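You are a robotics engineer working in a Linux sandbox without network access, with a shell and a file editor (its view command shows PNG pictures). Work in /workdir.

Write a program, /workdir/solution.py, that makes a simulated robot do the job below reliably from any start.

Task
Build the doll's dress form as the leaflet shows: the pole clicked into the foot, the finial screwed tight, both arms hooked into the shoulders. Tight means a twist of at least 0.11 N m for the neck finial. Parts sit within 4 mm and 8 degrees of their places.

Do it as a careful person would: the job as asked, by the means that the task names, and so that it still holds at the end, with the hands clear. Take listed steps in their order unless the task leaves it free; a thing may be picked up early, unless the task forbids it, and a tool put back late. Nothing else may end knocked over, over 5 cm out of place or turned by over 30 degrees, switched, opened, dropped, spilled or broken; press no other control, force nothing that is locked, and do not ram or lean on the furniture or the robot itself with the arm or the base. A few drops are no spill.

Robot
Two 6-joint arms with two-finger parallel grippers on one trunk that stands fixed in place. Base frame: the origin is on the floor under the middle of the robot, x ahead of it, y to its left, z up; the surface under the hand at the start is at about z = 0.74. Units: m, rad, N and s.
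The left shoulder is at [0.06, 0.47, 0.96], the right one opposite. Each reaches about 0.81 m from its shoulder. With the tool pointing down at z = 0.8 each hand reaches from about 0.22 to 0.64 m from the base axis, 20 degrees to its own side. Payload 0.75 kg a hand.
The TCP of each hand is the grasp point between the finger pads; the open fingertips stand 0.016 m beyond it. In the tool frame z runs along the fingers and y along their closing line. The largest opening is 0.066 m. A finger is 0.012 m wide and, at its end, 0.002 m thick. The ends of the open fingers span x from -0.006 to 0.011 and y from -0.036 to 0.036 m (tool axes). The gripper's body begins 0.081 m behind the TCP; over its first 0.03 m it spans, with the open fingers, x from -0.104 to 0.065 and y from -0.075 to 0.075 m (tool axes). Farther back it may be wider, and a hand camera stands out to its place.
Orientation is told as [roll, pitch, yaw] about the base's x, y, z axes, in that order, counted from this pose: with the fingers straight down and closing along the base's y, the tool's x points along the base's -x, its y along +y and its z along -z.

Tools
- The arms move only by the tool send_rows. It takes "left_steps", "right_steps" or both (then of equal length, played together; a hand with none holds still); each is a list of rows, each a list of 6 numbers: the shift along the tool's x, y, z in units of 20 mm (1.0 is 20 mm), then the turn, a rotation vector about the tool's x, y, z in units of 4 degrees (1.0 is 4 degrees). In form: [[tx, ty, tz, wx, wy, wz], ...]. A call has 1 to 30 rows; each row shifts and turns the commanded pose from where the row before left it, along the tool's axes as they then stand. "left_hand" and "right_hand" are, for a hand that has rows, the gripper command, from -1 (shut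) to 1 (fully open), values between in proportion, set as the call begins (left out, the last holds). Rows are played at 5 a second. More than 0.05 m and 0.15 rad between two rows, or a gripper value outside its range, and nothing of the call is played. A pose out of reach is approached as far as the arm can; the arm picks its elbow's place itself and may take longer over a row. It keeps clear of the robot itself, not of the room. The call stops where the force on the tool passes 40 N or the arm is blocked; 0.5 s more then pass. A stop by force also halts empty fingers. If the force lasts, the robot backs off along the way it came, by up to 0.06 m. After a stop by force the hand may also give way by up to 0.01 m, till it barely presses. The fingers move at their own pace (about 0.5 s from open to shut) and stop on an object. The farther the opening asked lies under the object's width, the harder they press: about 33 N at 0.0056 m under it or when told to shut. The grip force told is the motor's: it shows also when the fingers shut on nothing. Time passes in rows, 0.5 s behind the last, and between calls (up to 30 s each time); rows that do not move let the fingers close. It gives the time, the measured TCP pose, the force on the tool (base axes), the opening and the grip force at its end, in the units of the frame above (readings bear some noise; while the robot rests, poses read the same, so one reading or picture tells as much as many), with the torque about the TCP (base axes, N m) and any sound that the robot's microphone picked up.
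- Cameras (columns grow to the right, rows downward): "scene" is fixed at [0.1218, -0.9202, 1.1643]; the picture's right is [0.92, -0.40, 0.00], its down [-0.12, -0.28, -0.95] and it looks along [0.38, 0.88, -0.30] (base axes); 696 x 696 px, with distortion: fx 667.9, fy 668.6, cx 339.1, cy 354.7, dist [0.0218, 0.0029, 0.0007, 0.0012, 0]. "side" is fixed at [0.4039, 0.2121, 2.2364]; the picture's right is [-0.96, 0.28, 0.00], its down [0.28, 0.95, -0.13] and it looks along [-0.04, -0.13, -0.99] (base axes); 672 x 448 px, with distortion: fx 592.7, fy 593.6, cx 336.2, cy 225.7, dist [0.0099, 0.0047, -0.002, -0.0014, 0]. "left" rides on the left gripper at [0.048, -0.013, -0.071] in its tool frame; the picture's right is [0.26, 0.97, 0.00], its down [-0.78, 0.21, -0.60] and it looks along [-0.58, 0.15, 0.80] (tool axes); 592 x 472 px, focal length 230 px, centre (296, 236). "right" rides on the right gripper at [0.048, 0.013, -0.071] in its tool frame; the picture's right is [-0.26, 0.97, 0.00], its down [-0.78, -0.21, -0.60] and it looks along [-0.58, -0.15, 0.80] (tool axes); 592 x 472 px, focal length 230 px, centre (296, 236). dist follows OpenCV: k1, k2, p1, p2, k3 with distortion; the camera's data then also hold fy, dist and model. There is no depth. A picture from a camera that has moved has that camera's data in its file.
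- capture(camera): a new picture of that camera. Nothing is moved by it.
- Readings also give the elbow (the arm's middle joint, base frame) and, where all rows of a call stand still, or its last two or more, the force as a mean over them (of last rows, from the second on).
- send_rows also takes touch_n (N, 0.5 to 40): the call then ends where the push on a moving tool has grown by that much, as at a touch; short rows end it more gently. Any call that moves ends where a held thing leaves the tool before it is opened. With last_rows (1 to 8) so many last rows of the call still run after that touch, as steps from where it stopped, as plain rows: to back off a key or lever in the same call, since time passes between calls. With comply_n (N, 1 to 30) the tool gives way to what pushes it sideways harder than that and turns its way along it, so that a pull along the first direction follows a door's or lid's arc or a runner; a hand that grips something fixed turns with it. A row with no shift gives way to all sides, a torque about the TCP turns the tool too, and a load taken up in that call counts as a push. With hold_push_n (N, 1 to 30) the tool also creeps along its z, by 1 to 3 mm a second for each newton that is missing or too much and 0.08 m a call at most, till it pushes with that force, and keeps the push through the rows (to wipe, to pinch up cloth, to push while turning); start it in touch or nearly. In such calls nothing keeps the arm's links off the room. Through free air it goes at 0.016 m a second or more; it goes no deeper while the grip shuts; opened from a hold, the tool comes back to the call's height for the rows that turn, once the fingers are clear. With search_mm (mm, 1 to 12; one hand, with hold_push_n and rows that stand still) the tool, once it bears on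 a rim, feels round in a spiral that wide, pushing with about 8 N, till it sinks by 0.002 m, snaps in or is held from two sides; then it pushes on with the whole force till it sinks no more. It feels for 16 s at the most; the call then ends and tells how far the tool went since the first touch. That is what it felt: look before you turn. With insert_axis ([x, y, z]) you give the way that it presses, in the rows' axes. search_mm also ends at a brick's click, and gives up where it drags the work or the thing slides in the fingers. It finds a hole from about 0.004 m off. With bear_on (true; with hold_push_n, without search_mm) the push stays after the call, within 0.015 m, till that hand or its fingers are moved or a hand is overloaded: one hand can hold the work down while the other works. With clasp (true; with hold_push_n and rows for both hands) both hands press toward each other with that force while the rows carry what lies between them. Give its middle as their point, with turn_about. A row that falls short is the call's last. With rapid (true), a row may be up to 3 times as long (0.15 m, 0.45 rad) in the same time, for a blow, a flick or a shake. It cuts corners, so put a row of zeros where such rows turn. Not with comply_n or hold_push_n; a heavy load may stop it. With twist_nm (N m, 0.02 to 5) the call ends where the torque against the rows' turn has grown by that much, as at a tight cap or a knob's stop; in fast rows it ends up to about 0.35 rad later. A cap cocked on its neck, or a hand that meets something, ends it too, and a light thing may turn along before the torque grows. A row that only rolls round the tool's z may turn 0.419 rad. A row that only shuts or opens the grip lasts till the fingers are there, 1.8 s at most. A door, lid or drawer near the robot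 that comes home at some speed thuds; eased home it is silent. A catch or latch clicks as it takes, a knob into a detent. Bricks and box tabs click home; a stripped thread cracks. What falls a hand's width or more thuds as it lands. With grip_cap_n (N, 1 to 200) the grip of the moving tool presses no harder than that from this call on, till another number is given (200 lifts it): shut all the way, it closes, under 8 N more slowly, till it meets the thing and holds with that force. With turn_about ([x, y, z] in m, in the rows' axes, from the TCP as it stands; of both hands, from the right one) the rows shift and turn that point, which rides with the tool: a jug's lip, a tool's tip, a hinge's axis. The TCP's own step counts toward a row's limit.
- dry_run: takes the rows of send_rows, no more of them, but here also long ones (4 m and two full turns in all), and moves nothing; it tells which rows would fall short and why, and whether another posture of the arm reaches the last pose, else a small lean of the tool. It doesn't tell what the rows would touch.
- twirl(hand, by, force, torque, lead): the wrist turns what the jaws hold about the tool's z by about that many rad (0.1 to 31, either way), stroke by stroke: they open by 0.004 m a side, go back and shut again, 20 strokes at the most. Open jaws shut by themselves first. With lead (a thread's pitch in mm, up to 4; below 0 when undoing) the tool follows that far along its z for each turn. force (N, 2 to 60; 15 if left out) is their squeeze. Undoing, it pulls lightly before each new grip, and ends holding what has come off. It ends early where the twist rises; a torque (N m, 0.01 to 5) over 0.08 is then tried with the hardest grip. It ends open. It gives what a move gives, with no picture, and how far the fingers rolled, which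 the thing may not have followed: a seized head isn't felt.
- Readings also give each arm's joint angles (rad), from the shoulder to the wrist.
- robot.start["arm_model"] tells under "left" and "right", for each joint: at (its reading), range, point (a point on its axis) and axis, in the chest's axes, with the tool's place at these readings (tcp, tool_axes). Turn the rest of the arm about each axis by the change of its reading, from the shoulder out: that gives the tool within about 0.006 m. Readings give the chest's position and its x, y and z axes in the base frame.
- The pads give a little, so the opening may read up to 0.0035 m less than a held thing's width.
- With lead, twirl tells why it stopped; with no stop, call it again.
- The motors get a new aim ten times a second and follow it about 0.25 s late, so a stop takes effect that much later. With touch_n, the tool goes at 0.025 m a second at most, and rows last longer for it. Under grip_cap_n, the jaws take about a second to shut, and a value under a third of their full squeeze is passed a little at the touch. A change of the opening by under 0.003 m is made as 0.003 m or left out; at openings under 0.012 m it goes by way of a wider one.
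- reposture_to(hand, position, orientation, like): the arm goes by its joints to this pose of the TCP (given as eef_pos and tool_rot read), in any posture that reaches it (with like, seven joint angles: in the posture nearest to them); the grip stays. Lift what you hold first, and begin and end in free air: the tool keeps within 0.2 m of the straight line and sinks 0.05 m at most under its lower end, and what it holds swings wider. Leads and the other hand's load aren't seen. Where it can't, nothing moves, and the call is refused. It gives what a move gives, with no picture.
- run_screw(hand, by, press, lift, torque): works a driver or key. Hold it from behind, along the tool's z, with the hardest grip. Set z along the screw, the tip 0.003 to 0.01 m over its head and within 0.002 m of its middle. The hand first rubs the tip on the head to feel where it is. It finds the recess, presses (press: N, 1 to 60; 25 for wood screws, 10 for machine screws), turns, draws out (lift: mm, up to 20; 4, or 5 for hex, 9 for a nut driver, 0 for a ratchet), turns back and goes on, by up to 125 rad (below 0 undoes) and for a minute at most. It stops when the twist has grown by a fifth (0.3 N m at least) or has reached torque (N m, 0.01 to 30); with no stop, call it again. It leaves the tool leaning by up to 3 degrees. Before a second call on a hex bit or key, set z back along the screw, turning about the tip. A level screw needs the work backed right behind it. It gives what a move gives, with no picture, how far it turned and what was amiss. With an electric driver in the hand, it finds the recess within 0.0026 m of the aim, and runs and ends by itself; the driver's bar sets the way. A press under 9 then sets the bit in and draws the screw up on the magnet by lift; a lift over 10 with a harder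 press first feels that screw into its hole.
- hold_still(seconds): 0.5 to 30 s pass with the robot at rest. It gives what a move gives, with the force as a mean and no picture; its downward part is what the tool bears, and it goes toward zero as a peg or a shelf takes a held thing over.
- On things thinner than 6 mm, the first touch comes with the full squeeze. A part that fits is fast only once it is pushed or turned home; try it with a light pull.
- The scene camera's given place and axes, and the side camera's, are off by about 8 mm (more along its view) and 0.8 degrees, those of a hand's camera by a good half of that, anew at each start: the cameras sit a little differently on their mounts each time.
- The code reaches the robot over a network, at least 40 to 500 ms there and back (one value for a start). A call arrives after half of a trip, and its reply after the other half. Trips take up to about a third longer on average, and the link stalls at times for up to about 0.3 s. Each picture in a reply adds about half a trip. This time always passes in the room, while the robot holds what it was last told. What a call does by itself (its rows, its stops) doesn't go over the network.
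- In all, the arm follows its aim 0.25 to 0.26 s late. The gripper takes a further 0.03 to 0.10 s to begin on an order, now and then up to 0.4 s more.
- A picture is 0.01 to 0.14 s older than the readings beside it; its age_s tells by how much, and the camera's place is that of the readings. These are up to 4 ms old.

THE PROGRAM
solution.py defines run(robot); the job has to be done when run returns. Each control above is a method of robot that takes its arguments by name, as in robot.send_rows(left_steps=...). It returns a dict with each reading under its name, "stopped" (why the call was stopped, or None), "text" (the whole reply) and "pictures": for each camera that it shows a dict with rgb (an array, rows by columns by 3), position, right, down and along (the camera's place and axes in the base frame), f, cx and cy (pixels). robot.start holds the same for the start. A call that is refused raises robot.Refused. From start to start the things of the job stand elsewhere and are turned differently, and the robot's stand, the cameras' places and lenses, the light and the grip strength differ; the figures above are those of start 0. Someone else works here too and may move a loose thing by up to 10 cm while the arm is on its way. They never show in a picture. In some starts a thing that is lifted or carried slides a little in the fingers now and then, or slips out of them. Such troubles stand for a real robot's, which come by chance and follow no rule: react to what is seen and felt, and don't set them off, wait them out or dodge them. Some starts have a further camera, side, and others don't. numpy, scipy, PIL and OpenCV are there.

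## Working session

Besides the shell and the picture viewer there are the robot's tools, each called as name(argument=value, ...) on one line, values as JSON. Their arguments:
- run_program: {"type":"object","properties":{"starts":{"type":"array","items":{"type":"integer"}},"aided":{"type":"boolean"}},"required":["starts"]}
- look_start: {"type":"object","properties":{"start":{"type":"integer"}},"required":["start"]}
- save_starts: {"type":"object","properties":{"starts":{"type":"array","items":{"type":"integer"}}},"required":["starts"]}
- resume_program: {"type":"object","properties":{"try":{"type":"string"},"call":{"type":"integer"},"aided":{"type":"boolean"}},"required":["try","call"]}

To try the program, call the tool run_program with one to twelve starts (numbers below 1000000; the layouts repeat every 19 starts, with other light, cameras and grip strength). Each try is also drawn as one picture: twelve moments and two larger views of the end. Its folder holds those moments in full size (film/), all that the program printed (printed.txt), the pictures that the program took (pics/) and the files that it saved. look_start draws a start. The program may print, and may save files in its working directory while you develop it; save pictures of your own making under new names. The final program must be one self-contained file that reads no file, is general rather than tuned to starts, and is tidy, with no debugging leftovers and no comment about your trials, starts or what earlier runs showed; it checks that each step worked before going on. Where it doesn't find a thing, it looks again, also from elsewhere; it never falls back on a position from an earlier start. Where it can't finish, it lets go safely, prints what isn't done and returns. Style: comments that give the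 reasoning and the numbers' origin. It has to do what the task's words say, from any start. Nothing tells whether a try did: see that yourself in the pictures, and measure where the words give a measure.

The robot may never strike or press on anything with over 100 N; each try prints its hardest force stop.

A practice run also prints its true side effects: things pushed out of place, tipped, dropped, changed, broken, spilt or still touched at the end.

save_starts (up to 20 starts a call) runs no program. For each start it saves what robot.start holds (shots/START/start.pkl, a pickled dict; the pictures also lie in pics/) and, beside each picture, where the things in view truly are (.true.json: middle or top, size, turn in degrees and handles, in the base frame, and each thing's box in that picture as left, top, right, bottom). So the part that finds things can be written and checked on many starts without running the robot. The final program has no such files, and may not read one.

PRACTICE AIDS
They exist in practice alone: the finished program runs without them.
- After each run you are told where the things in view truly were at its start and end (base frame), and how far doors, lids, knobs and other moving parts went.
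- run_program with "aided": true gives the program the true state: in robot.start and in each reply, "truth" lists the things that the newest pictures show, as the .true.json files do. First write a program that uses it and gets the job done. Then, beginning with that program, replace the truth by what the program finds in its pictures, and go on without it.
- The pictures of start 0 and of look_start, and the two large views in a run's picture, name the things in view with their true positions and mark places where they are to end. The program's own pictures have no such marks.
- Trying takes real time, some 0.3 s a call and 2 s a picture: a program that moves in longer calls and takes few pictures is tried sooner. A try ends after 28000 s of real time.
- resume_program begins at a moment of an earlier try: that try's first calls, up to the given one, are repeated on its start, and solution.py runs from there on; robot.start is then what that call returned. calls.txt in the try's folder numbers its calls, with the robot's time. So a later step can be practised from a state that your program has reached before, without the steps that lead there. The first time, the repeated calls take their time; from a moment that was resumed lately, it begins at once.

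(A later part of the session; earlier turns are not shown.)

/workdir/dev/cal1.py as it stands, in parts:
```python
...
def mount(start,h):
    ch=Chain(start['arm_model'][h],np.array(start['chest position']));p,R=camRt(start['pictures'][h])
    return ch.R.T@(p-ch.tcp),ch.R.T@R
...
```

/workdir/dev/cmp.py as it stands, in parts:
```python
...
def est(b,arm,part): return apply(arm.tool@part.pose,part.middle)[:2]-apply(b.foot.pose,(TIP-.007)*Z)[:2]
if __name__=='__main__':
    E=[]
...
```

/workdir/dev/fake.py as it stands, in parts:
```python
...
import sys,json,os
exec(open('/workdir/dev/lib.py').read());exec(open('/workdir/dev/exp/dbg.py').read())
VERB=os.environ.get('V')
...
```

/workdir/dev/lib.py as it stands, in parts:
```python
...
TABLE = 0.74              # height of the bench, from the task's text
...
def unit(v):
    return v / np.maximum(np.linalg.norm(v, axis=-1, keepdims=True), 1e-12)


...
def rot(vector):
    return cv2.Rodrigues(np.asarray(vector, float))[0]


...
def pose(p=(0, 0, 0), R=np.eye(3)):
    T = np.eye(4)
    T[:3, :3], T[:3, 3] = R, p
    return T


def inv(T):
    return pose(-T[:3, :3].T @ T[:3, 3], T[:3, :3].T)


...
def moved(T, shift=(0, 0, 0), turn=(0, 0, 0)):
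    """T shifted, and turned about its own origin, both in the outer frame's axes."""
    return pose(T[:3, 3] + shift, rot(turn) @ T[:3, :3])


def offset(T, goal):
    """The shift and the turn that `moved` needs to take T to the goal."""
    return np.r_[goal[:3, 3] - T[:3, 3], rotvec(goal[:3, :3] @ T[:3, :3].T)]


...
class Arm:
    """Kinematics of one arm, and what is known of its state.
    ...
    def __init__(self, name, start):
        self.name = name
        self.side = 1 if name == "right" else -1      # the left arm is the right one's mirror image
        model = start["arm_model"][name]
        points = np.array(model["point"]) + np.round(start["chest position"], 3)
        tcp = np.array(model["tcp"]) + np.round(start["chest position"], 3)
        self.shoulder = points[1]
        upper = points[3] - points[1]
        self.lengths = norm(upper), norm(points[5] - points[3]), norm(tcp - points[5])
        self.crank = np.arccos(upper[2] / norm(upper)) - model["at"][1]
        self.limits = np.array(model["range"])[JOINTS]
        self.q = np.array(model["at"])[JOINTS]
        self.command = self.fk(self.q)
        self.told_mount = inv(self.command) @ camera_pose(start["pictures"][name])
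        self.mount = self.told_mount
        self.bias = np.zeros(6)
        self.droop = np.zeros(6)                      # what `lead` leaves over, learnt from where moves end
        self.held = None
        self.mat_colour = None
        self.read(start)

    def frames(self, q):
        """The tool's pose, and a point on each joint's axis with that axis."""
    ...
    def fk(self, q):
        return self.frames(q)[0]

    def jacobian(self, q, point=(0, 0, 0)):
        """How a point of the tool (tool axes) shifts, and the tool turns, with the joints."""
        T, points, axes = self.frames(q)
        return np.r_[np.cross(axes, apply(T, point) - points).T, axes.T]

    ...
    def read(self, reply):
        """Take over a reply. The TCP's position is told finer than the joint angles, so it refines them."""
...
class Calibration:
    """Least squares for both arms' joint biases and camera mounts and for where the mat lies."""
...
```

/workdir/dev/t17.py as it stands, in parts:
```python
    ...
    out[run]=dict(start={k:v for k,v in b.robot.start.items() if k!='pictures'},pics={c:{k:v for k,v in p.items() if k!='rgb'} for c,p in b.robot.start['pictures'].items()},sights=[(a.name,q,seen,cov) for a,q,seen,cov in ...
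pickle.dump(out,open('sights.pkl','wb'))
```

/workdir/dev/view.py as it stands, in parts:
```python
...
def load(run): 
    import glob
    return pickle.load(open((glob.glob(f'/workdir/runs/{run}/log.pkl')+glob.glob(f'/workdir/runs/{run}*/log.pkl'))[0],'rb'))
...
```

```bash
cd /workdir/dev; cat > t18.py <<'EOF'
import sys
exec(open('/workdir/dev/lib.py').read())
import pickle
np.set_printoptions(precision=1,suppress=True,linewidth=220)
D=pickle.load(open('sights.pkl','rb'))
r0=next(iter(D.values()))
if len(sys.argv)<2: 
  for k,v in r0['start']['arm_model']['right'].items(): print(k,np.array(v)*1e3 if k in('point','tcp') else v)
def extra(arm,q):
    """columns: name -> twist at camera"""
    T,P,A=arm.frames(q);c=(T@arm.told_mount)[:3,3];cols={}
    def r(ax,p): return np.r_[np.cross(ax,c-p),ax]
    def t(ax): return np.r_[ax,0,0,0]
    base=rot(arm.side*q[0]*Z);up=unit(P[2]-P[1]);fo=unit(P[3]-P[2]);y=base[:,1]
    link2=base@np.array([np.sin(q[1]),0,np.cos(q[1])])
    cols['base rx']=r(X,P[0]);cols['base ry']=r(Y,P[0])
    for n,a in zip('xyz',(X,Y,Z)): cols['base t'+n]=t(a)
    cols['j2 rx']=r(base[:,0],P[0]);cols['j2 tx']=t(base[:,0]);cols['j2 ty']=t(y)
    cols['upper roll']=r(link2,P[1]);cols['upper roll b']=r(up,P[1]);cols['upper yaw']=r(np.cross(y,up),P[2]);cols['upper len']=t(up)
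    cols['fore len']=t(fo);cols['fore yaw']=r(np.cross(y,fo),P[2]);cols['fore yaw w']=r(np.cross(y,fo),P[3]);cols['fore off']=t(np.cross(y,fo))
    cols['wrist yaw']=r(np.cross(A[4],T[:3,2]),P[3]);cols['wrist tx']=t(np.cross(A[4],T[:3,2]));cols['wrist ty']=t(A[4])
    J=arm.jacobian(q,arm.told_mount[:3,3]);lever=arm.jacobian(q,-0.1*Z)[2]
    for j in range(6):
        cols['gain%d'%j]=J[:,j]*q[j]*.3
        cols['sag%d'%j]=J[:,j]*lever[j]*3
        cols['sin%d'%j]=J[:,j]*np.sin(q[j]);cols['cos%d'%j]=J[:,j]*np.cos(q[j])
    return cols
def solve(R,names,sd=0.03):
    st=dict(R['start'],pictures=R['pics']);arms={n:Arm(n,st) for n in('left','right')};k=len(names)
    SP=np.r_[Calibration.SPREAD,[sd]*(2*k)];x=np.r_[R['x'],np.zeros(2*k)];N=Calibration.NOISE
    for it in range(3):
        for i,a in enumerate(arms.values()): y=x[12*i:12*i+12];a.bias=y[:6];a.mount=moved(a.told_mount,y[6:9],y[9:])
        mat=pose((x[24],x[25],TABLE),rot(x[26]*Z))
        H,g=np.diag(SP**-2),-x/SP**2;res=[];chi=0
        for n,q,seen,cov in R['sights']:
            a=arms[n];i=list(arms).index(n);at=12*i;T=a.fk(q+a.bias);cam=mat@seen;J=np.zeros((6,len(x)))
            J[:,at:at+6]=a.jacobian(q+a.bias,a.mount[:3,3]);J[:3,at+6:at+9]=J[3:,at+9:at+12]=T[:3,:3]
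            J[0,24]=J[1,25]=J[5,26]=-1;J[:3,26]=-np.cross(Z,cam[:3,3]-mat[:3,3])
            if k: E=extra(a,q+a.bias);J[:,27+i*k:27+i*k+k]=np.array([E[m] for m in names]).T
            miss=offset(T@a.mount,cam)-J[:,27:]@x[27:];W=np.linalg.inv(N+cov);H+=J.T@W@J;g+=J.T@W@miss;res.append(miss);chi+=miss@W@miss
        if it<2: x+=np.linalg.solve(H,g)
    return chi+(x**2/SP**2).sum(),np.sqrt((np.array(res)**2).mean(0)),x
if __name__=='__main__':
    names=list(extra(Arm('left',dict(r0['start'],pictures=r0['pics'])),np.ones(6)))
    have=sys.argv[1:]
    have=[h for h in have if h!='-']
    print('none',np.array([solve(R,have)[0] for R in D.values()]))
    for m in names:
        if m in have: continue
        c=np.array([solve(R,have+[m])[0] for R in D.values()]);print('%-12s'%m,'%.0f'%c.mean(),c.round().astype(int))
EOF
python3 t18.py
```

```text
at [1.08751, 0.53041, 0.0, 0.78365, 0.00017, 1.8408, 1.08629]
range [[-3.05433, 3.05433], [-1.81514, 1.22173], [0.0, 0.0], [0.03491, 3.10669], [-3.05433, 3.05433], [-1.8326, 2.19911], [-3.05433, 3.05433]]
point [[  60.  -470.   -48. ]
 [  60.  -470.     0. ]
 [  60.  -470.     0. ]
 [ 154.4 -290.1  228.7]
 [ 244.3 -118.9  279.5]
 [ 289.2  -33.2  304.8]
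 [ 288.6  -34.4  200.1]]
axis [[0.0, 0.0, 1.0], [-0.8855, 0.4647, 0.0], [0.0, 0.0, 0.0], [-0.8855, 0.4647, 0.0], [0.4495, 0.8564, 0.2539], [-0.8855, 0.4647, 0.0001], [-0.0062, -0.0116, -0.9999]]
slides [False, False, False, False, False, False, False]
tcp [288.1 -35.5 105.1]
tool_axes [[-1.0, -0.0005, 0.0054], [-0.0005, 0.9999, -0.0116], [-0.0054, -0.0116, -0.9999]]
none [339.9  70.7 125.7 137.4  69.7 184.5 116.   76.  203.3  58.3 100.3  86.1 188.3  77.8 137.5 113.   84.8  75.1 132.6 134.2  82.6 336.   70.3 101.6]
base rx      110 [289  61  93 135  67 153  98  59 157  56  99  76 171  68 101  93  75  65 129 100  73 288  62  82]
base ry      104 [321  47  85 130  69 132  85  64 178  50  76  64 165  61  63 104  84  60 131  60  60 308  51  53]
base tx      125 [340  68 123 108  69 164 115  73 203  58 100  84 188  78 136 112  76  75 105 133  82 336  68 101]
base ty      93 [109  69 121 103  65 184 104  65 121  55  94  79  89  68 134  68  76  62  83 131  82 103  70  96]
base tz      118 [331  67 111 125  58 165 100  70 196  46  87  72 172  66 126 103  72  65 125 124  73 327  66  97]
j2 rx        117 [296  69  89 136  66 158 104  71 187  54  99  75 172  76 112 100  79  73 126 110  81 310  69  97]
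j2 tx        120 [311  58 110 135  63 163 113  76 194  50 100  69 172  77 125 111  73  75 130 118  79 306  64 101]
j2 ty        111 [264  70 112 123  60 176 104  70 165  52  97  76 147  76 123  98  80  72 107 124  79 236  69  94]
upper roll   125 [312  67 118 135  67 173 115  74 199  57 100  83 186  77 134 110  79  75 130 131  77 324  68 101]
upper roll b 125 [312  67 122 133  68 179 115  75 199  57 100  84 185  77 136 111  81  74 129 133  77 323  69 101]
upper yaw    126 [332  68 123 131  69 181 113  74 196  58  99  86 182  77 136 109  84  73 127 133  81 322  68  98]
upper len    119 [280  70 124 128  69 184 112  72 178  57  95  84 160  68 134 102  84  66 122 130  83 288  69 101]
fore len     121 [335  59 111 134  59 167 109  75 200  45  97  69 186  73 127 113  67  71 131 122  71 334  64  96]
fore yaw     126 [332  68 124 134  68 183 113  74 196  58 100  85 179  77 137 110  84  73 126 133  80 323  66  98]
fore yaw w   127 [337  68 116 137  69 178 114  74 203  58 100  85 188  77 136 111  80  75 132 133  82 335  67 100]
fore off     126 [337  69 121 132  69 183 111  75 198  57  99  85 179  76 135 108  84  73 128 133  76 332  69  97]
wrist yaw    125 [336  67 120 132  70 177 113  74 196  58  98  81 187  75 125 111  84  73 130 122  78 321  67  99]
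wrist tx     119 [279  59 122 132  68 183 116  73 184  54  99  81 163  75 134 102  82  72 117 131  82 270  67 101]
wrist ty     116 [298  70 115 124  62 178 110  73 178  53  98  75 149  77 123 106  81  73 114 121  81 262  68  98]
gain0        120 [306  69 116 124  69 167 102  72 192  57  94  82 175  75 128 101  83  72 124 123  81 312  69  96]
sag0         129 [340  71 126 137  70 185 116  76 203  58 100  86 188  78 137 113  85  75 133 134  83 336  70 102]
sin0         120 [306  68 117 124  69 167 103  72 191  57  94  82 175  75 129 101  83  71 124 123  81 311  69  96]
cos0         119 [292  70 118 116  68 177 102  71 190  58  92  84 171  75 131  97  85  72 117 126  82 301  70  96]
gain1        126 [335  65 124 135  70 182 113  75 199  57 100  84 182  77 134 112  82  75 129 132  80 322  68 102]
sag1         127 [337  65 123 136  70 181 113  75 200  57 100  84 187  77 133 113  82  75 131 130  80 324  67 102]
sin1         126 [335  65 124 135  70 182 114  75 199  57 100  84 182  78 135 112  82  75 129 132  80 321  68 102]
cos1         128 [338  70 126 137  70 184 116  75 202  57 100  86 184  76 137 112  84  74 130 134  80 329  70 101]
gain2        126 [333  65 121 137  68 183 114  76 203  54 100  83 186  76 133 113  82  74 132 129  77 331  66  99]
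sag2         128 [339  70 123 137  69 183 116  76 203  58  99  86 188  77 137 112  85  75 132 133  81 334  70 100]
sin2         126 [332  66 125 134  67 184 115  76 200  55  99  81 183  76 134 112  81  74 130 130  82 324  66  98]
cos2         126 [330  65 122 137  68 184 115  76 203  54 100  83 185  76 133 113  82  74 131 129  79 330  67  98]
gain3        128 [337  70 124 137  69 183 116  75 203  58 100  86 188  78 137 113  84  75 133 133  81 333  70 101]
sag3         128 [338  69 123 137  69 183 115  75 203  58 100  85 188  78 136 113  84  75 133 133  82 333  69 100]
sin3         128 [337  70 124 137  69 182 116  75 203  58 100  86 188  78 137 113  84  75 133 133  81 332  70 101]
cos3         128 [338  70 125 137  68 184 115  75 202  58 100  86 186  77 136 112  85  75 131 133  80 333  68 101]
gain4        127 [330  69 125 136  70 183 115  76 200  58  99  86 187  77 137 111  83  74 131 134  81 331  69  99]
sag4         128 [334  70 125 136  70 183 116  75 200  58 100  86 188  77 137 111  84  75 131 134  81 333  70 101]
sin4         127 [330  70 125 135  69 183 115  76 199  57  98  86 187  77 137 111  83  74 130 134  81 330  69 100]
cos4         127 [330  69 125 136  70 183 115  76 201  58  99  86 186  77 137 110  83  74 131 134  81 330  69  99]
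gain5        128 [339  68 124 137  69 184 115  75 200  58 100  85 188  77 135 113  84  74 132 132  81 333  70  99]
sag5         129 [340  71 126 137  70 185 116  76 203  58 100  86 188  78 137 113  85  75 133 134  83 336  70 102]
sin5         128 [339  68 124 137  69 184 115  75 200  58 100  85 188  77 135 113  84  74 132 133  82 332  70  99]
cos5         128 [338  69 122 137  70 183 115  75 202  58 100  86 188  77 135 113  84  74 132 132  81 335  69  98]
```

```bash
cd /workdir/dev; cat > t19.py <<'EOF'
import sys
sys.argv.append('-')
from t18 import *
for k,R in D.items():
    c,r,x=solve(R,['base ty']);c2,r2,x2=solve(R,['base ty','base ry'])
    print(k,'%.0f'%c,r*1e3,x[27:]*1e3,x[24:27]*1e3,'| %.0f'%c2,x2[27:]*1e3,'q1',x2[[0,12]]*1e3,'q4',x2[[3,15]]*1e3)
EOF
python3 t19.py
```

```text
032_start11 109 [0.3 0.3 0.4 1.7 1.6 1. ] [ 4.3 -4.3] [  4.  -21.8   0.9] | 89 [ 4.4 -6.1 -4.3  3.5] q1 [-15.8 -17.9] q4 [55.2 71.8]
032_start13 69 [0.6 0.4 0.5 1.5 1.5 1.4] [-0.3  0.3] [  1.6 -23.1   1.6] | 44 [-0.5  6.5  0.5  5.2] q1 [-7.5 11.4] q4 [ 19.8 -30.7]
032_start14 121 [0.5 0.3 0.4 1.9 1.7 0.9] [-0.5  0.5] [ -2.  -20.4  -4. ] | 82 [-0.4 -8.2  0.5  1. ] q1 [15.7 -4.1] q4 [-41.8   3.6]
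032_start6 103 [0.3 0.4 0.3 1.4 1.1 0.6] [ 1.4 -1.4] [  3.2 -24.   17.9] | 93 [ 1.5 -4.9 -1.5 -1.2] q1 [-32.   17.4] q4 [39.3  7.1]
033_start12 65 [0.3 0.4 0.3 1.3 1.  0.6] [-0.5  0.5] [ -1.9 -22.5  -2.7] | 64 [-0.5  0.1  0.6  0.9] q1 [ 0.  11.6] q4 [  9.  -37.9]
033_start16 184 [0.5 0.4 0.4 2.2 1.9 0.8] [-0.2  0.2] [  1.9 -18.3  -9.7] | 132 [-0.  -9.4  0.  -4.1] q1 [ 35.6 -18.2] q4 [-84.9  40.9]
033_start17 104 [0.6 0.4 0.5 1.9 1.6 1.1] [ 0.8 -0.8] [  0.5 -21.2  -0.1] | 75 [ 0.8 -5.5 -0.8  5.5] q1 [ -0.8 -10.3] q4 [ 3.6 37.6]
033_start9 65 [0.2 0.3 0.4 1.5 1.2 0.6] [ 0.9 -0.8] [  0.1 -20.7   0.4] | 54 [ 0.8 -1.  -0.8  4.9] q1 [  8.3 -13. ] q4 [-27.9  43.2]
034_start18 121 [0.3 0.4 0.5 1.5 1.7 1. ] [ 2.3 -2.3] [  2.7 -20.3   2.7] | 102 [ 2.2 -2.4 -2.2  5.2] q1 [ -8.1 -12.9] q4 [15.5 62.1]
034_start19 55 [0.4 0.3 0.3 1.  1.1 0.4] [-0.5  0.5] [  3.  -21.5   2.4] | 47 [-0.5 -3.   0.5  3.3] q1 [3.1 5.9] q4 [-19.5  -8.4]
034_start20 94 [0.4 0.3 0.4 1.8 1.3 0.5] [ 0.6 -0.6] [ -1.2 -22.4  -1.1] | 67 [ 0.8 -5.9 -0.7 -4.6] q1 [-13.3  -2.2] q4 [38.1  7. ]
034_start21 79 [0.4 0.3 0.4 1.4 1.1 0.8] [-0.7  0.7] [ -0.9 -21.2  -4.9] | 57 [-0.7 -5.3  0.7  5.5] q1 [13.2 -2.2] q4 [-30.3  -3.6]
034_start22 89 [0.3 0.3 0.7 2.2 1.1 0.7] [ 2.5 -2.5] [  8.4 -22.2  -2.4] | 73 [ 2.4 -2.2 -2.4  6.1] q1 [-7.  -9.3] q4 [31.8 29. ]
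034_start24 68 [0.3 0.4 0.5 1.7 1.  0.5] [ 0.8 -0.8] [  3.1 -22.2   0.3] | 52 [ 0.8  5.2 -0.7 -2.7] q1 [-2.3  0.1] q4 [5.4 4.3]
034_start26 134 [0.5 0.4 0.5 2.3 1.5 1. ] [-0.5  0.5] [ -0.9 -21.   -4.6] | 60 [ -0.4 -10.8   0.5   6. ] q1 [12.6  0.6] q4 [-31.5  -6.6]
034_start29 68 [0.4 0.5 0.4 0.9 1.3 0.6] [ 1.7 -1.7] [  4.  -22.5  -1.1] | 61 [ 1.7  3.8 -1.7  1.5] q1 [-13.3  -0.9] q4 [47.8  5.6]
035_start23 76 [0.2 0.3 0.3 1.2 1.5 0.5] [-0.7  0.7] [ -0.2 -19.4  -4.5] | 76 [-0.7 -0.6  0.7  0.7] q1 [ 28.1 -10.3] q4 [-76.2  21. ]
035_start24 62 [0.2 0.4 0.5 1.5 0.9 0.5] [ 0.9 -0.9] [  3.1 -22.2   0.2] | 48 [ 0.9  4.8 -0.9 -2.9] q1 [-2.1  0.2] q4 [5.5 4.4]
035_start25 83 [0.3 0.3 0.3 0.9 0.8 0.5] [ 1.7 -1.7] [  3.5 -23.2  17. ] | 80 [ 1.8 -2.6 -1.8 -0.6] q1 [-30.2  16.2] q4 [38.8  8.1]
035_start26 131 [0.5 0.4 0.5 2.3 1.5 0.9] [-0.4  0.5] [ -1.1 -21.1  -4.6] | 57 [ -0.4 -10.7   0.4   6.1] q1 [13.   0.6] q4 [-31.5  -6.8]
035_start27 82 [0.2 0.3 0.4 1.7 0.9 0.8] [ 0.1 -0.1] [  1.5 -22.7  -2.3] | 60 [-0.   5.5  0.   4.4] q1 [1.8 6.2] q4 [  3. -24.]
035_start30 103 [0.2 0.4 0.5 1.6 1.5 0.8] [ 4.4 -4.3] [  3.9 -20.7  -0.9] | 86 [ 4.3 -6.  -4.3  3.4] q1 [-15.6 -19.1] q4 [55.4 71.4]
035_start32 70 [0.4 0.2 0.4 1.6 1.1 0.9] [-0.1  0.1] [  1.8 -23.1   1.6] | 50 [-0.2  6.7  0.2  3.5] q1 [-8.  11.5] q4 [ 20.1 -29.9]
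035_start34 96 [0.9 0.7 0.9 3.4 2.4 1.2] [ 0.7 -0.7] [  4.3 -22.    0.8] | 49 [ 0.6 10.6 -0.6 -2.1] q1 [ 4.2 -2.2] q4 [-11.9  14.1]
```

```bash
cd /workdir/dev; cat > t19.py <<'EOF'
import sys
sys.argv.append('-')
from t18 import *
def solve2(R,names,glob,sd=0.01):
    st=dict(R['start'],pictures=R['pics']);arms={n:Arm(n,st) for n in('left','right')};k=len(names)
    SP=np.r_[Calibration.SPREAD,[sd]*(2*k+len(glob))];x=np.r_[R['x'],np.zeros(2*k+len(glob))];N=Calibration.NOISE
    for it in range(3):
        for i,a in enumerate(arms.values()): y=x[12*i:12*i+12];a.bias=y[:6];a.mount=moved(a.told_mount,y[6:9],y[9:])
        mat=pose((x[24],x[25],TABLE),rot(x[26]*Z))
        H,g=np.diag(SP**-2),-x/SP**2;res=[];chi=0
        for n,q,seen,cov in R['sights']:
            a=arms[n];i=list(arms).index(n);at=12*i;T=a.fk(q+a.bias);cam=mat@seen;J=np.zeros((6,len(x)))
            J[:,at:at+6]=a.jacobian(q+a.bias,a.mount[:3,3]);J[:3,at+6:at+9]=J[3:,at+9:at+12]=T[:3,:3]
            J[0,24]=J[1,25]=J[5,26]=-1;J[:3,26]=-np.cross(Z,cam[:3,3]-mat[:3,3])
            if k: E=extra(a,q+a.bias);J[:,27+i*k:27+i*k+k]=np.array([E[m] for m in names]).T
            p=seen[:3,3]-(.3,0,0)
            G={'s':np.r_[-p,0,0,0],'sx':np.r_[-p*X,0,0,0],'sy':np.r_[-p*Y,0,0,0],'sz':np.r_[-p*Z,0,0,0],'z':np.r_[-Z,0,0,0],'rx':-np.r_[np.cross(X,p),X],'ry':-np.r_[np.cross(Y,p),Y]}
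            for j,m in enumerate(glob): J[:,27+2*k+j]=G[m]
            miss=offset(T@a.mount,cam)-J[:,27:]@x[27:];W=np.linalg.inv(N+cov);H+=J.T@W@J;g+=J.T@W@miss;res.append(miss);chi+=miss@W@miss
        if it<2: x+=np.linalg.solve(H,g)
    return chi+(x**2/SP**2).sum(),np.sqrt((np.array(res)**2).mean(0)),x
if __name__=='__main__':
  for names,glob in [([],[]),(['base ty'],[]),([],['s']),([],['sy']),([],['sx','sy']),([],['sx','sy','sz']),(['base ry'],['s']),(['base ry'],['sy']),(['base ry','base ty'],[]),(['base ry','base rx','base ty'],[]),(['base ry','base rx'],['s']),(['base ry','base rx'],['sy']),(['base ry','base rx','base ty','base tx','base tz'],[]),(['base ry','base rx','base ty','base tx','base tz'],['s']),(['base ry','base rx','base ty','base tx','base tz','upper len','fore len'],[])]:
    o=[solve2(R,names,glob) for R in D.values()];c=np.array([v[0] for v in o])
    print(names,glob,'%.1f'%c.mean(),c.round().astype(int),np.mean([v[1] for v in o],0)*1e3,'\n    rms par',np.sqrt(np.mean([v[2][27:]**2 for v in o],0))*1e3,'s11',o[0][2][27:]*1e3)
EOF
python3 t19.py
```

```text
[] [] 129.2 [340  71 126 137  70 185 116  76 203  58 100  86 188  78 137 113  85  75 133 134  83 336  70 102] [0.6 0.4 0.4 1.8 1.4 0.8] 
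    rms par [] s11 []
['base ty'] [] 92.9 [109  69 121 103  65 184 104  65 121  55  94  79  89  68 134  68  76  62  83 131  82 103  70  96] [0.4 0.4 0.4 1.7 1.3 0.8] 
    rms par [1.6 1.6] s11 [ 4.3 -4.3]
[] ['s'] 110.5 [252  70 126 114  69 184 102  67 151  58  96  86 135  74 137  87  84  69  96 134  79 224  70  89] [0.5 0.4 0.4 1.7 1.4 0.8] 
    rms par [2.6] s11 [-5.6]
[] ['sy'] 106.6 [225  70 125 107  68 184 102  67 142  58  94  85 123  72 137  81  84  66  91 134  79 203  70  93] [0.4 0.4 0.4 1.7 1.4 0.8] 
    rms par [3.4] s11 [-8.1]
[] ['sx', 'sy'] 104.7 [224  69 121 106  65 181  99  67 142  56  94  83 123  72 129  77  83  66  91 127  78 202  69  90] [0.4 0.4 0.4 1.7 1.4 0.8] 
    rms par [1.9 3.4] s11 [-1.1 -8. ]
[] ['sx', 'sy', 'sz'] 104.2 [224  69 120 106  65 179  99  67 140  56  93  83 122  72 128  76  83  66  90 127  78 202  69  88] [0.4 0.4 0.4 1.7 1.4 0.8] 
    rms par [1.9 3.4 1.2] s11 [-1.  -8.1  0.8]
['base ry'] ['s'] 87.9 [242  47  86 106  69 131  73  57 135  51  71  64 119  58  65  78  84  54  95  61  58 209  51  46] [0.5 0.4 0.3 1.3 1.3 0.6] 
    rms par [5.9 3.9 2.5] s11 [-3.7  3.1 -5.4]
['base ry'] ['sy'] 83.7 [209  47  85 100  67 131  75  57 122  50  70  63 110  56  64  73  83  51  90  61  58 188  51  48] [0.4 0.4 0.4 1.2 1.3 0.6] 
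    rms par [5.9 3.9 3.3] s11 [-4.4  3.9 -8. ]
['base ry', 'base ty'] [] 69.6 [ 90  45  82  93  64 133  75  54 102  47  68  57  74  53  62  61  76  48  80  58  60  86  50  50] [0.3 0.3 0.4 1.2 1.2 0.6] 
    rms par [6.  1.6 3.9 1.6] s11 [-5.9  4.3  3.5 -4.3]
['base ry', 'base rx', 'base ty'] [] 62.5 [ 65  41  71  90  60 120  69  47  78  47  64  56  65  51  57  53  67  46  77  55  59  69  47  49] [0.3 0.3 0.4 1.1 1.1 0.6] 
    rms par [5.5 2.2 1.6 3.6 2.6 1.6] s11 [-7.3 -2.6  4.2 -0.2  5.8 -4.2]
['base ry', 'base rx'] ['s'] 78.7 [200  44  74 102  65 118  66  49 108  50  67  62 107  56  59  67  74  51  90  57  57 174  48  43] [0.4 0.4 0.3 1.1 1.2 0.6] 
    rms par [5.4 2.7 3.5 2.9 2.5] s11 [-6.9 -5.7 -1.   6.3 -5.3]
['base ry', 'base rx'] ['sy'] 74.3 [166  44  74  95  63 118  68  48  93  50  66  61  96  53  59  62  73  48  85  57  57 152  48  46] [0.4 0.4 0.4 1.1 1.2 0.6] 
    rms par [5.5 2.6 3.5 3.  3.3] s11 [-7.2 -4.9 -0.5  6.8 -8. ]
['base ry', 'base rx', 'base ty', 'base tx', 'base tz'] [] 48.2 [54 37 54 54 49 81 52 39 70 37 50 42 47 38 45 40 47 35 47 44 50 59 41 45] [0.3 0.3 0.3 0.9 1.1 0.7] 
    rms par [5.4 2.1 1.6 4.1 2.6 3.5 2.6 1.6 4.1 1.6] s11 [-7.  -2.2  4.3 -0.3 -3.2 -0.3  5.7 -4.3  0.3 -1.2]
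['base ry', 'base rx', 'base ty', 'base tx', 'base tz'] ['s'] 46.5 [54 36 52 52 48 78 49 38 68 34 50 41 47 38 43 39 45 35 45 41 46 58 39 40] [0.3 0.3 0.3 0.9 1.1 0.7] 
    rms par [5.4 2.2 1.5 4.1 2.6 3.4 2.6 1.5 4.1 1.6 1. ] s11 [-7.  -2.1  4.4 -0.3 -3.2 -0.2  5.7 -4.4  0.3 -1.2  0.2]
['base ry', 'base rx', 'base ty', 'base tx', 'base tz', 'upper len', 'fore len'] [] 44.5 [53 33 47 51 48 74 46 38 61 34 48 40 45 34 43 38 42 32 44 41 43 56 39 40] [0.3 0.3 0.2 0.9 1.1 0.6] 
    rms par [5.4 2.2 1.7 4.1 1.8 0.3 0.8 3.4 2.5 1.7 4.1 1.3 0.3 0.5] s11 [-7.1 -1.9  4.3 -0.4 -2.8 -0.4  0.3 -0.4  5.7 -4.3  0.4 -1.  -0.2  0.1]
```

```bash
cd /workdir/dev; cat > t20.py <<'EOF'
import sys
sys.argv.append('-')
from t19 import *
B=['base tx','base ty','base tz','base rx','base ry']
Calibration.SPREAD=np.r_[np.tile(np.r_[.016, .005, .005, .04, .02, .06, [.004] * 3, [.006] * 3], 2), 1, 1, .01]
o=[solve2(R,B,[],0.005) for R in D.values()];Xs=np.array([v[2] for v in o])
print(np.mean([v[0] for v in o]));print(np.sqrt((Xs**2).mean(0))*1e3)
for k,x in zip(D,Xs): print(k,x[[0,1,2,3,4,5,12,13,14,15,16,17]]*1e3,x[24:]*1e3)
names=list(extra(Arm('left',dict(r0['start'],pictures=r0['pics'])),np.ones(6)))
print(sorted((round(np.mean([solve2(R,B+[m],[],0.005)[0] for R in D.values()]),1).item(),m) for m in names if m not in B)[:10])
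EOF
python3 t20.py
```

```text
49.51679963781669
[12.4  4.1  4.5 37.  17.2 58.   4.2  2.4  4.4  4.7  4.2  0.7  8.6  2.8  3.6 31.4 21.5 45.4  4.3  2.8  5.4  4.   6.7  0.5  3.2 21.8  2.7  1.8  1.6  2.6  2.1  5.   1.8  1.6  1.6  2.4  3.2]
032_start11 [ -16.1    3.5   -0.9   52.5   -5.3   70.7  -18.5    0.4   -1.8   70.   -10.2 -113.8] [  4.4 -21.9   1.2  -0.    4.3  -3.1  -1.9  -6.3   0.   -4.3  -1.3   5.4  -0.2]
032_start13 [ -5.3  -4.7   1.6  19.3   1.3  -9.1   8.7  -1.2  -7.5 -30.4   8.3 -33.1] [  1.6 -23.   -1.    1.2  -0.5  -0.7  -2.    4.6  -1.2   0.5  -1.2  -1.2   5.4]
032_start14 [ 11.9   5.7  -3.8 -41.5  20.1  47.9  -1.1  -3.4   8.3   2.4  17.1  47.5] [ -1.6 -20.7  -0.6  -1.5  -0.4  -2.6   3.3  -6.    1.5   0.4  -2.2   2.5  -0.5]
032_start6 [-22.2   1.7  -0.2  38.3  41.8  67.2   6.5   0.8   0.7   6.  -46.1   4. ] [  3.3 -23.5   7.5   4.9   1.5  -3.1  -0.2  -4.5  -4.9  -1.5  -1.7   2.2  -2.5]
033_start12 [  0.2   2.9  -8.5   8.4  24.3 -30.5  10.4  -0.8  -2.4 -37.4  26.3  54.5] [ -1.6 -22.5  -3.4   0.2  -0.5  -2.4  -0.3  -0.1  -0.2   0.5  -1.7  -2.4   2. ]
033_start16 [ 26.6   7.2 -12.1 -84.7  -4.8  86.5 -10.    4.1   1.8  39.7  24.1  29.3] [  2.2 -18.9  -1.2  -4.1   0.1  -3.7   3.9  -6.6   4.1  -0.1  -1.4   2.5  -5.2]
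033_start17 [ -2.4   6.3  -7.5   2.9  15.   40.9 -10.   -1.6  -4.1  36.5  10.6 -43.7] [  0.9 -21.4   0.9  -0.4   0.8  -3.    0.1  -5.2   0.4  -0.8  -2.2   2.9   2.9]
033_start9 [  5.7   1.4  -4.  -28.1  16.5  18.2 -11.3  -0.2  -2.8  42.1  13.5 -25.2] [  0.5 -21.    2.6  -1.    0.8  -2.1   0.7  -0.6   1.   -0.8  -1.2   3.2   2.5]
034_start18 [ -8.1   2.3  -3.2  14.4  11.1  33.4 -13.4  -0.6  -0.9  60.  -13.9  11.3] [  3.  -20.4   2.5   0.2   2.2  -2.2  -1.2  -2.9  -0.2  -2.2  -1.3   5.7   1.5]
034_start19 [  4.    0.3  -1.3 -20.1   2.4 -42.6   4.6  -2.4   0.2  -8.5 -12.6  38. ] [  3.1 -21.5   1.3   0.5  -0.4  -2.6   0.1  -2.5  -0.5   0.4  -0.8   0.5   2.6]
034_start20 [-12.7   2.8  -0.8  36.5  15.9 -95.9  -3.6   4.3   1.3   6.5  13.5 -16.5] [ -1.  -22.4  -2.1   0.4   0.8  -3.2  -1.8  -6.4  -0.4  -0.8  -1.    0.4  -4.5]
034_start21 [  9.9   3.3  -3.1 -30.5   6.  -88.3   0.3  -2.4  -3.1  -3.7  31.3  -3.5] [ -0.6 -21.5  -1.8  -1.4  -0.6  -2.6   1.6  -3.8   1.4   0.6  -1.8   0.4   4.4]
034_start22 [ -8.6   2.1  -4.6  29.8 -33.6  10.2  -9.2  -6.1   0.1  28.6 -25.3  15. ] [  8.8 -22.3  -1.7  -0.5   2.4  -3.2  -3.1  -3.6   0.5  -2.4  -1.9   1.3   4.5]
034_start24 [-2.5 -4.1 -3.7  4.5  0.  42.  -0.9  1.4  1.6  3.9 -7.1 12.6] [  3.5 -22.1  -0.3   0.1   0.8  -2.7  -1.5   3.9  -0.1  -0.8  -1.8  -0.1  -2.6]
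034_start26 [   9.9    5.3   -1.2  -31.3    9.1 -109.6    2.8   -3.1   -1.1   -7.1   26.6  -53.3] [ -0.8 -21.4  -1.7  -1.2  -0.4  -2.2   3.   -8.3   1.2   0.4  -1.9   1.1   4.8]
034_start29 [-12.5  -4.3  -0.2  46.2 -12.6   3.1  -2.5   2.3  -6.1   5.1  -3.7  34.1] [  4.3 -22.5  -2.2   0.4   1.7  -2.7  -2.9   1.7  -0.4  -1.7  -1.7   1.    0.7]
035_start23 [ 22.3  -0.3  -2.6 -75.5   4.1 -40.8  -5.1   1.7  -3.7  20.2  28.7   3.3] [  0.1 -19.8   1.1  -2.6  -0.6  -2.1   3.4   1.3   2.6   0.6  -2.2   1.4  -0.4]
035_start24 [-2.3 -3.4 -3.5  4.6 -0.5 42.3 -0.7  1.2  1.4  4.  -6.8 12.7] [  3.5 -22.   -0.3   0.1   0.9  -2.2  -1.7   3.4  -0.1  -0.9  -1.8  -0.1  -2.8]
035_start25 [-20.7   2.   -1.2  37.7  42.2  71.4   6.1   1.2   0.8   7.2 -46.6   9.2] [  3.6 -22.7   7.1   4.6   1.8  -3.   -1.   -2.9  -4.6  -1.8  -1.3   1.5  -1.5]
035_start26 [  10.3    5.5   -1.5  -31.4    9.5 -109.2    2.9   -3.5   -1.    -7.1   26.8  -53. ] [ -0.9 -21.4  -1.8  -1.2  -0.3  -2.2   2.7  -8.4   1.2   0.4  -1.4   1.    4.9]
035_start27 [  1.6  -6.9   0.    2.1  -4.4  12.1   6.1  -6.5   7.5 -23.9  -0.1  16.5] [  1.9 -22.8  -2.4  -0.1   0.   -2.5  -1.2   4.4   0.1  -0.   -0.8  -0.2   4. ]
035_start30 [ -16.9    1.1    0.8   53.9   -8.    63.   -19.4   -0.6   -1.1   69.5   -9.1 -119.1] [  4.4 -21.    0.2  -0.2   4.2  -2.3  -1.2  -6.1   0.2  -4.2  -1.8   5.   -0.4]
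035_start32 [ -5.7  -5.8  -1.3  19.5   3.8  -1.3   8.6  -2.4  -4.7 -29.6   7.4 -27. ] [  1.9 -22.9  -1.4   1.2  -0.2  -1.7  -1.7   5.1  -1.2   0.2  -0.8  -1.2   3.9]
035_start34 [  3.6  -2.1  -9.2 -12.4   1.3  -3.   -2.1   1.3  -0.4  14.  -11.3 -46.9] [  4.5 -22.    1.6  -0.3   0.6  -1.4  -1.7   8.5   0.3  -0.6  -1.3  -1.   -1.4]
[(46.3, 'fore len'), (47.4, 'cos4'), (47.5, 'j2 tx'), (47.6, 'sin4'), (47.7, 'fore off'), (48.0, 'j2 ty'), (48.1, 'wrist tx'), (48.2, 'gain4'), (48.2, 'j2 rx'), (48.2, 'sag2')]
```

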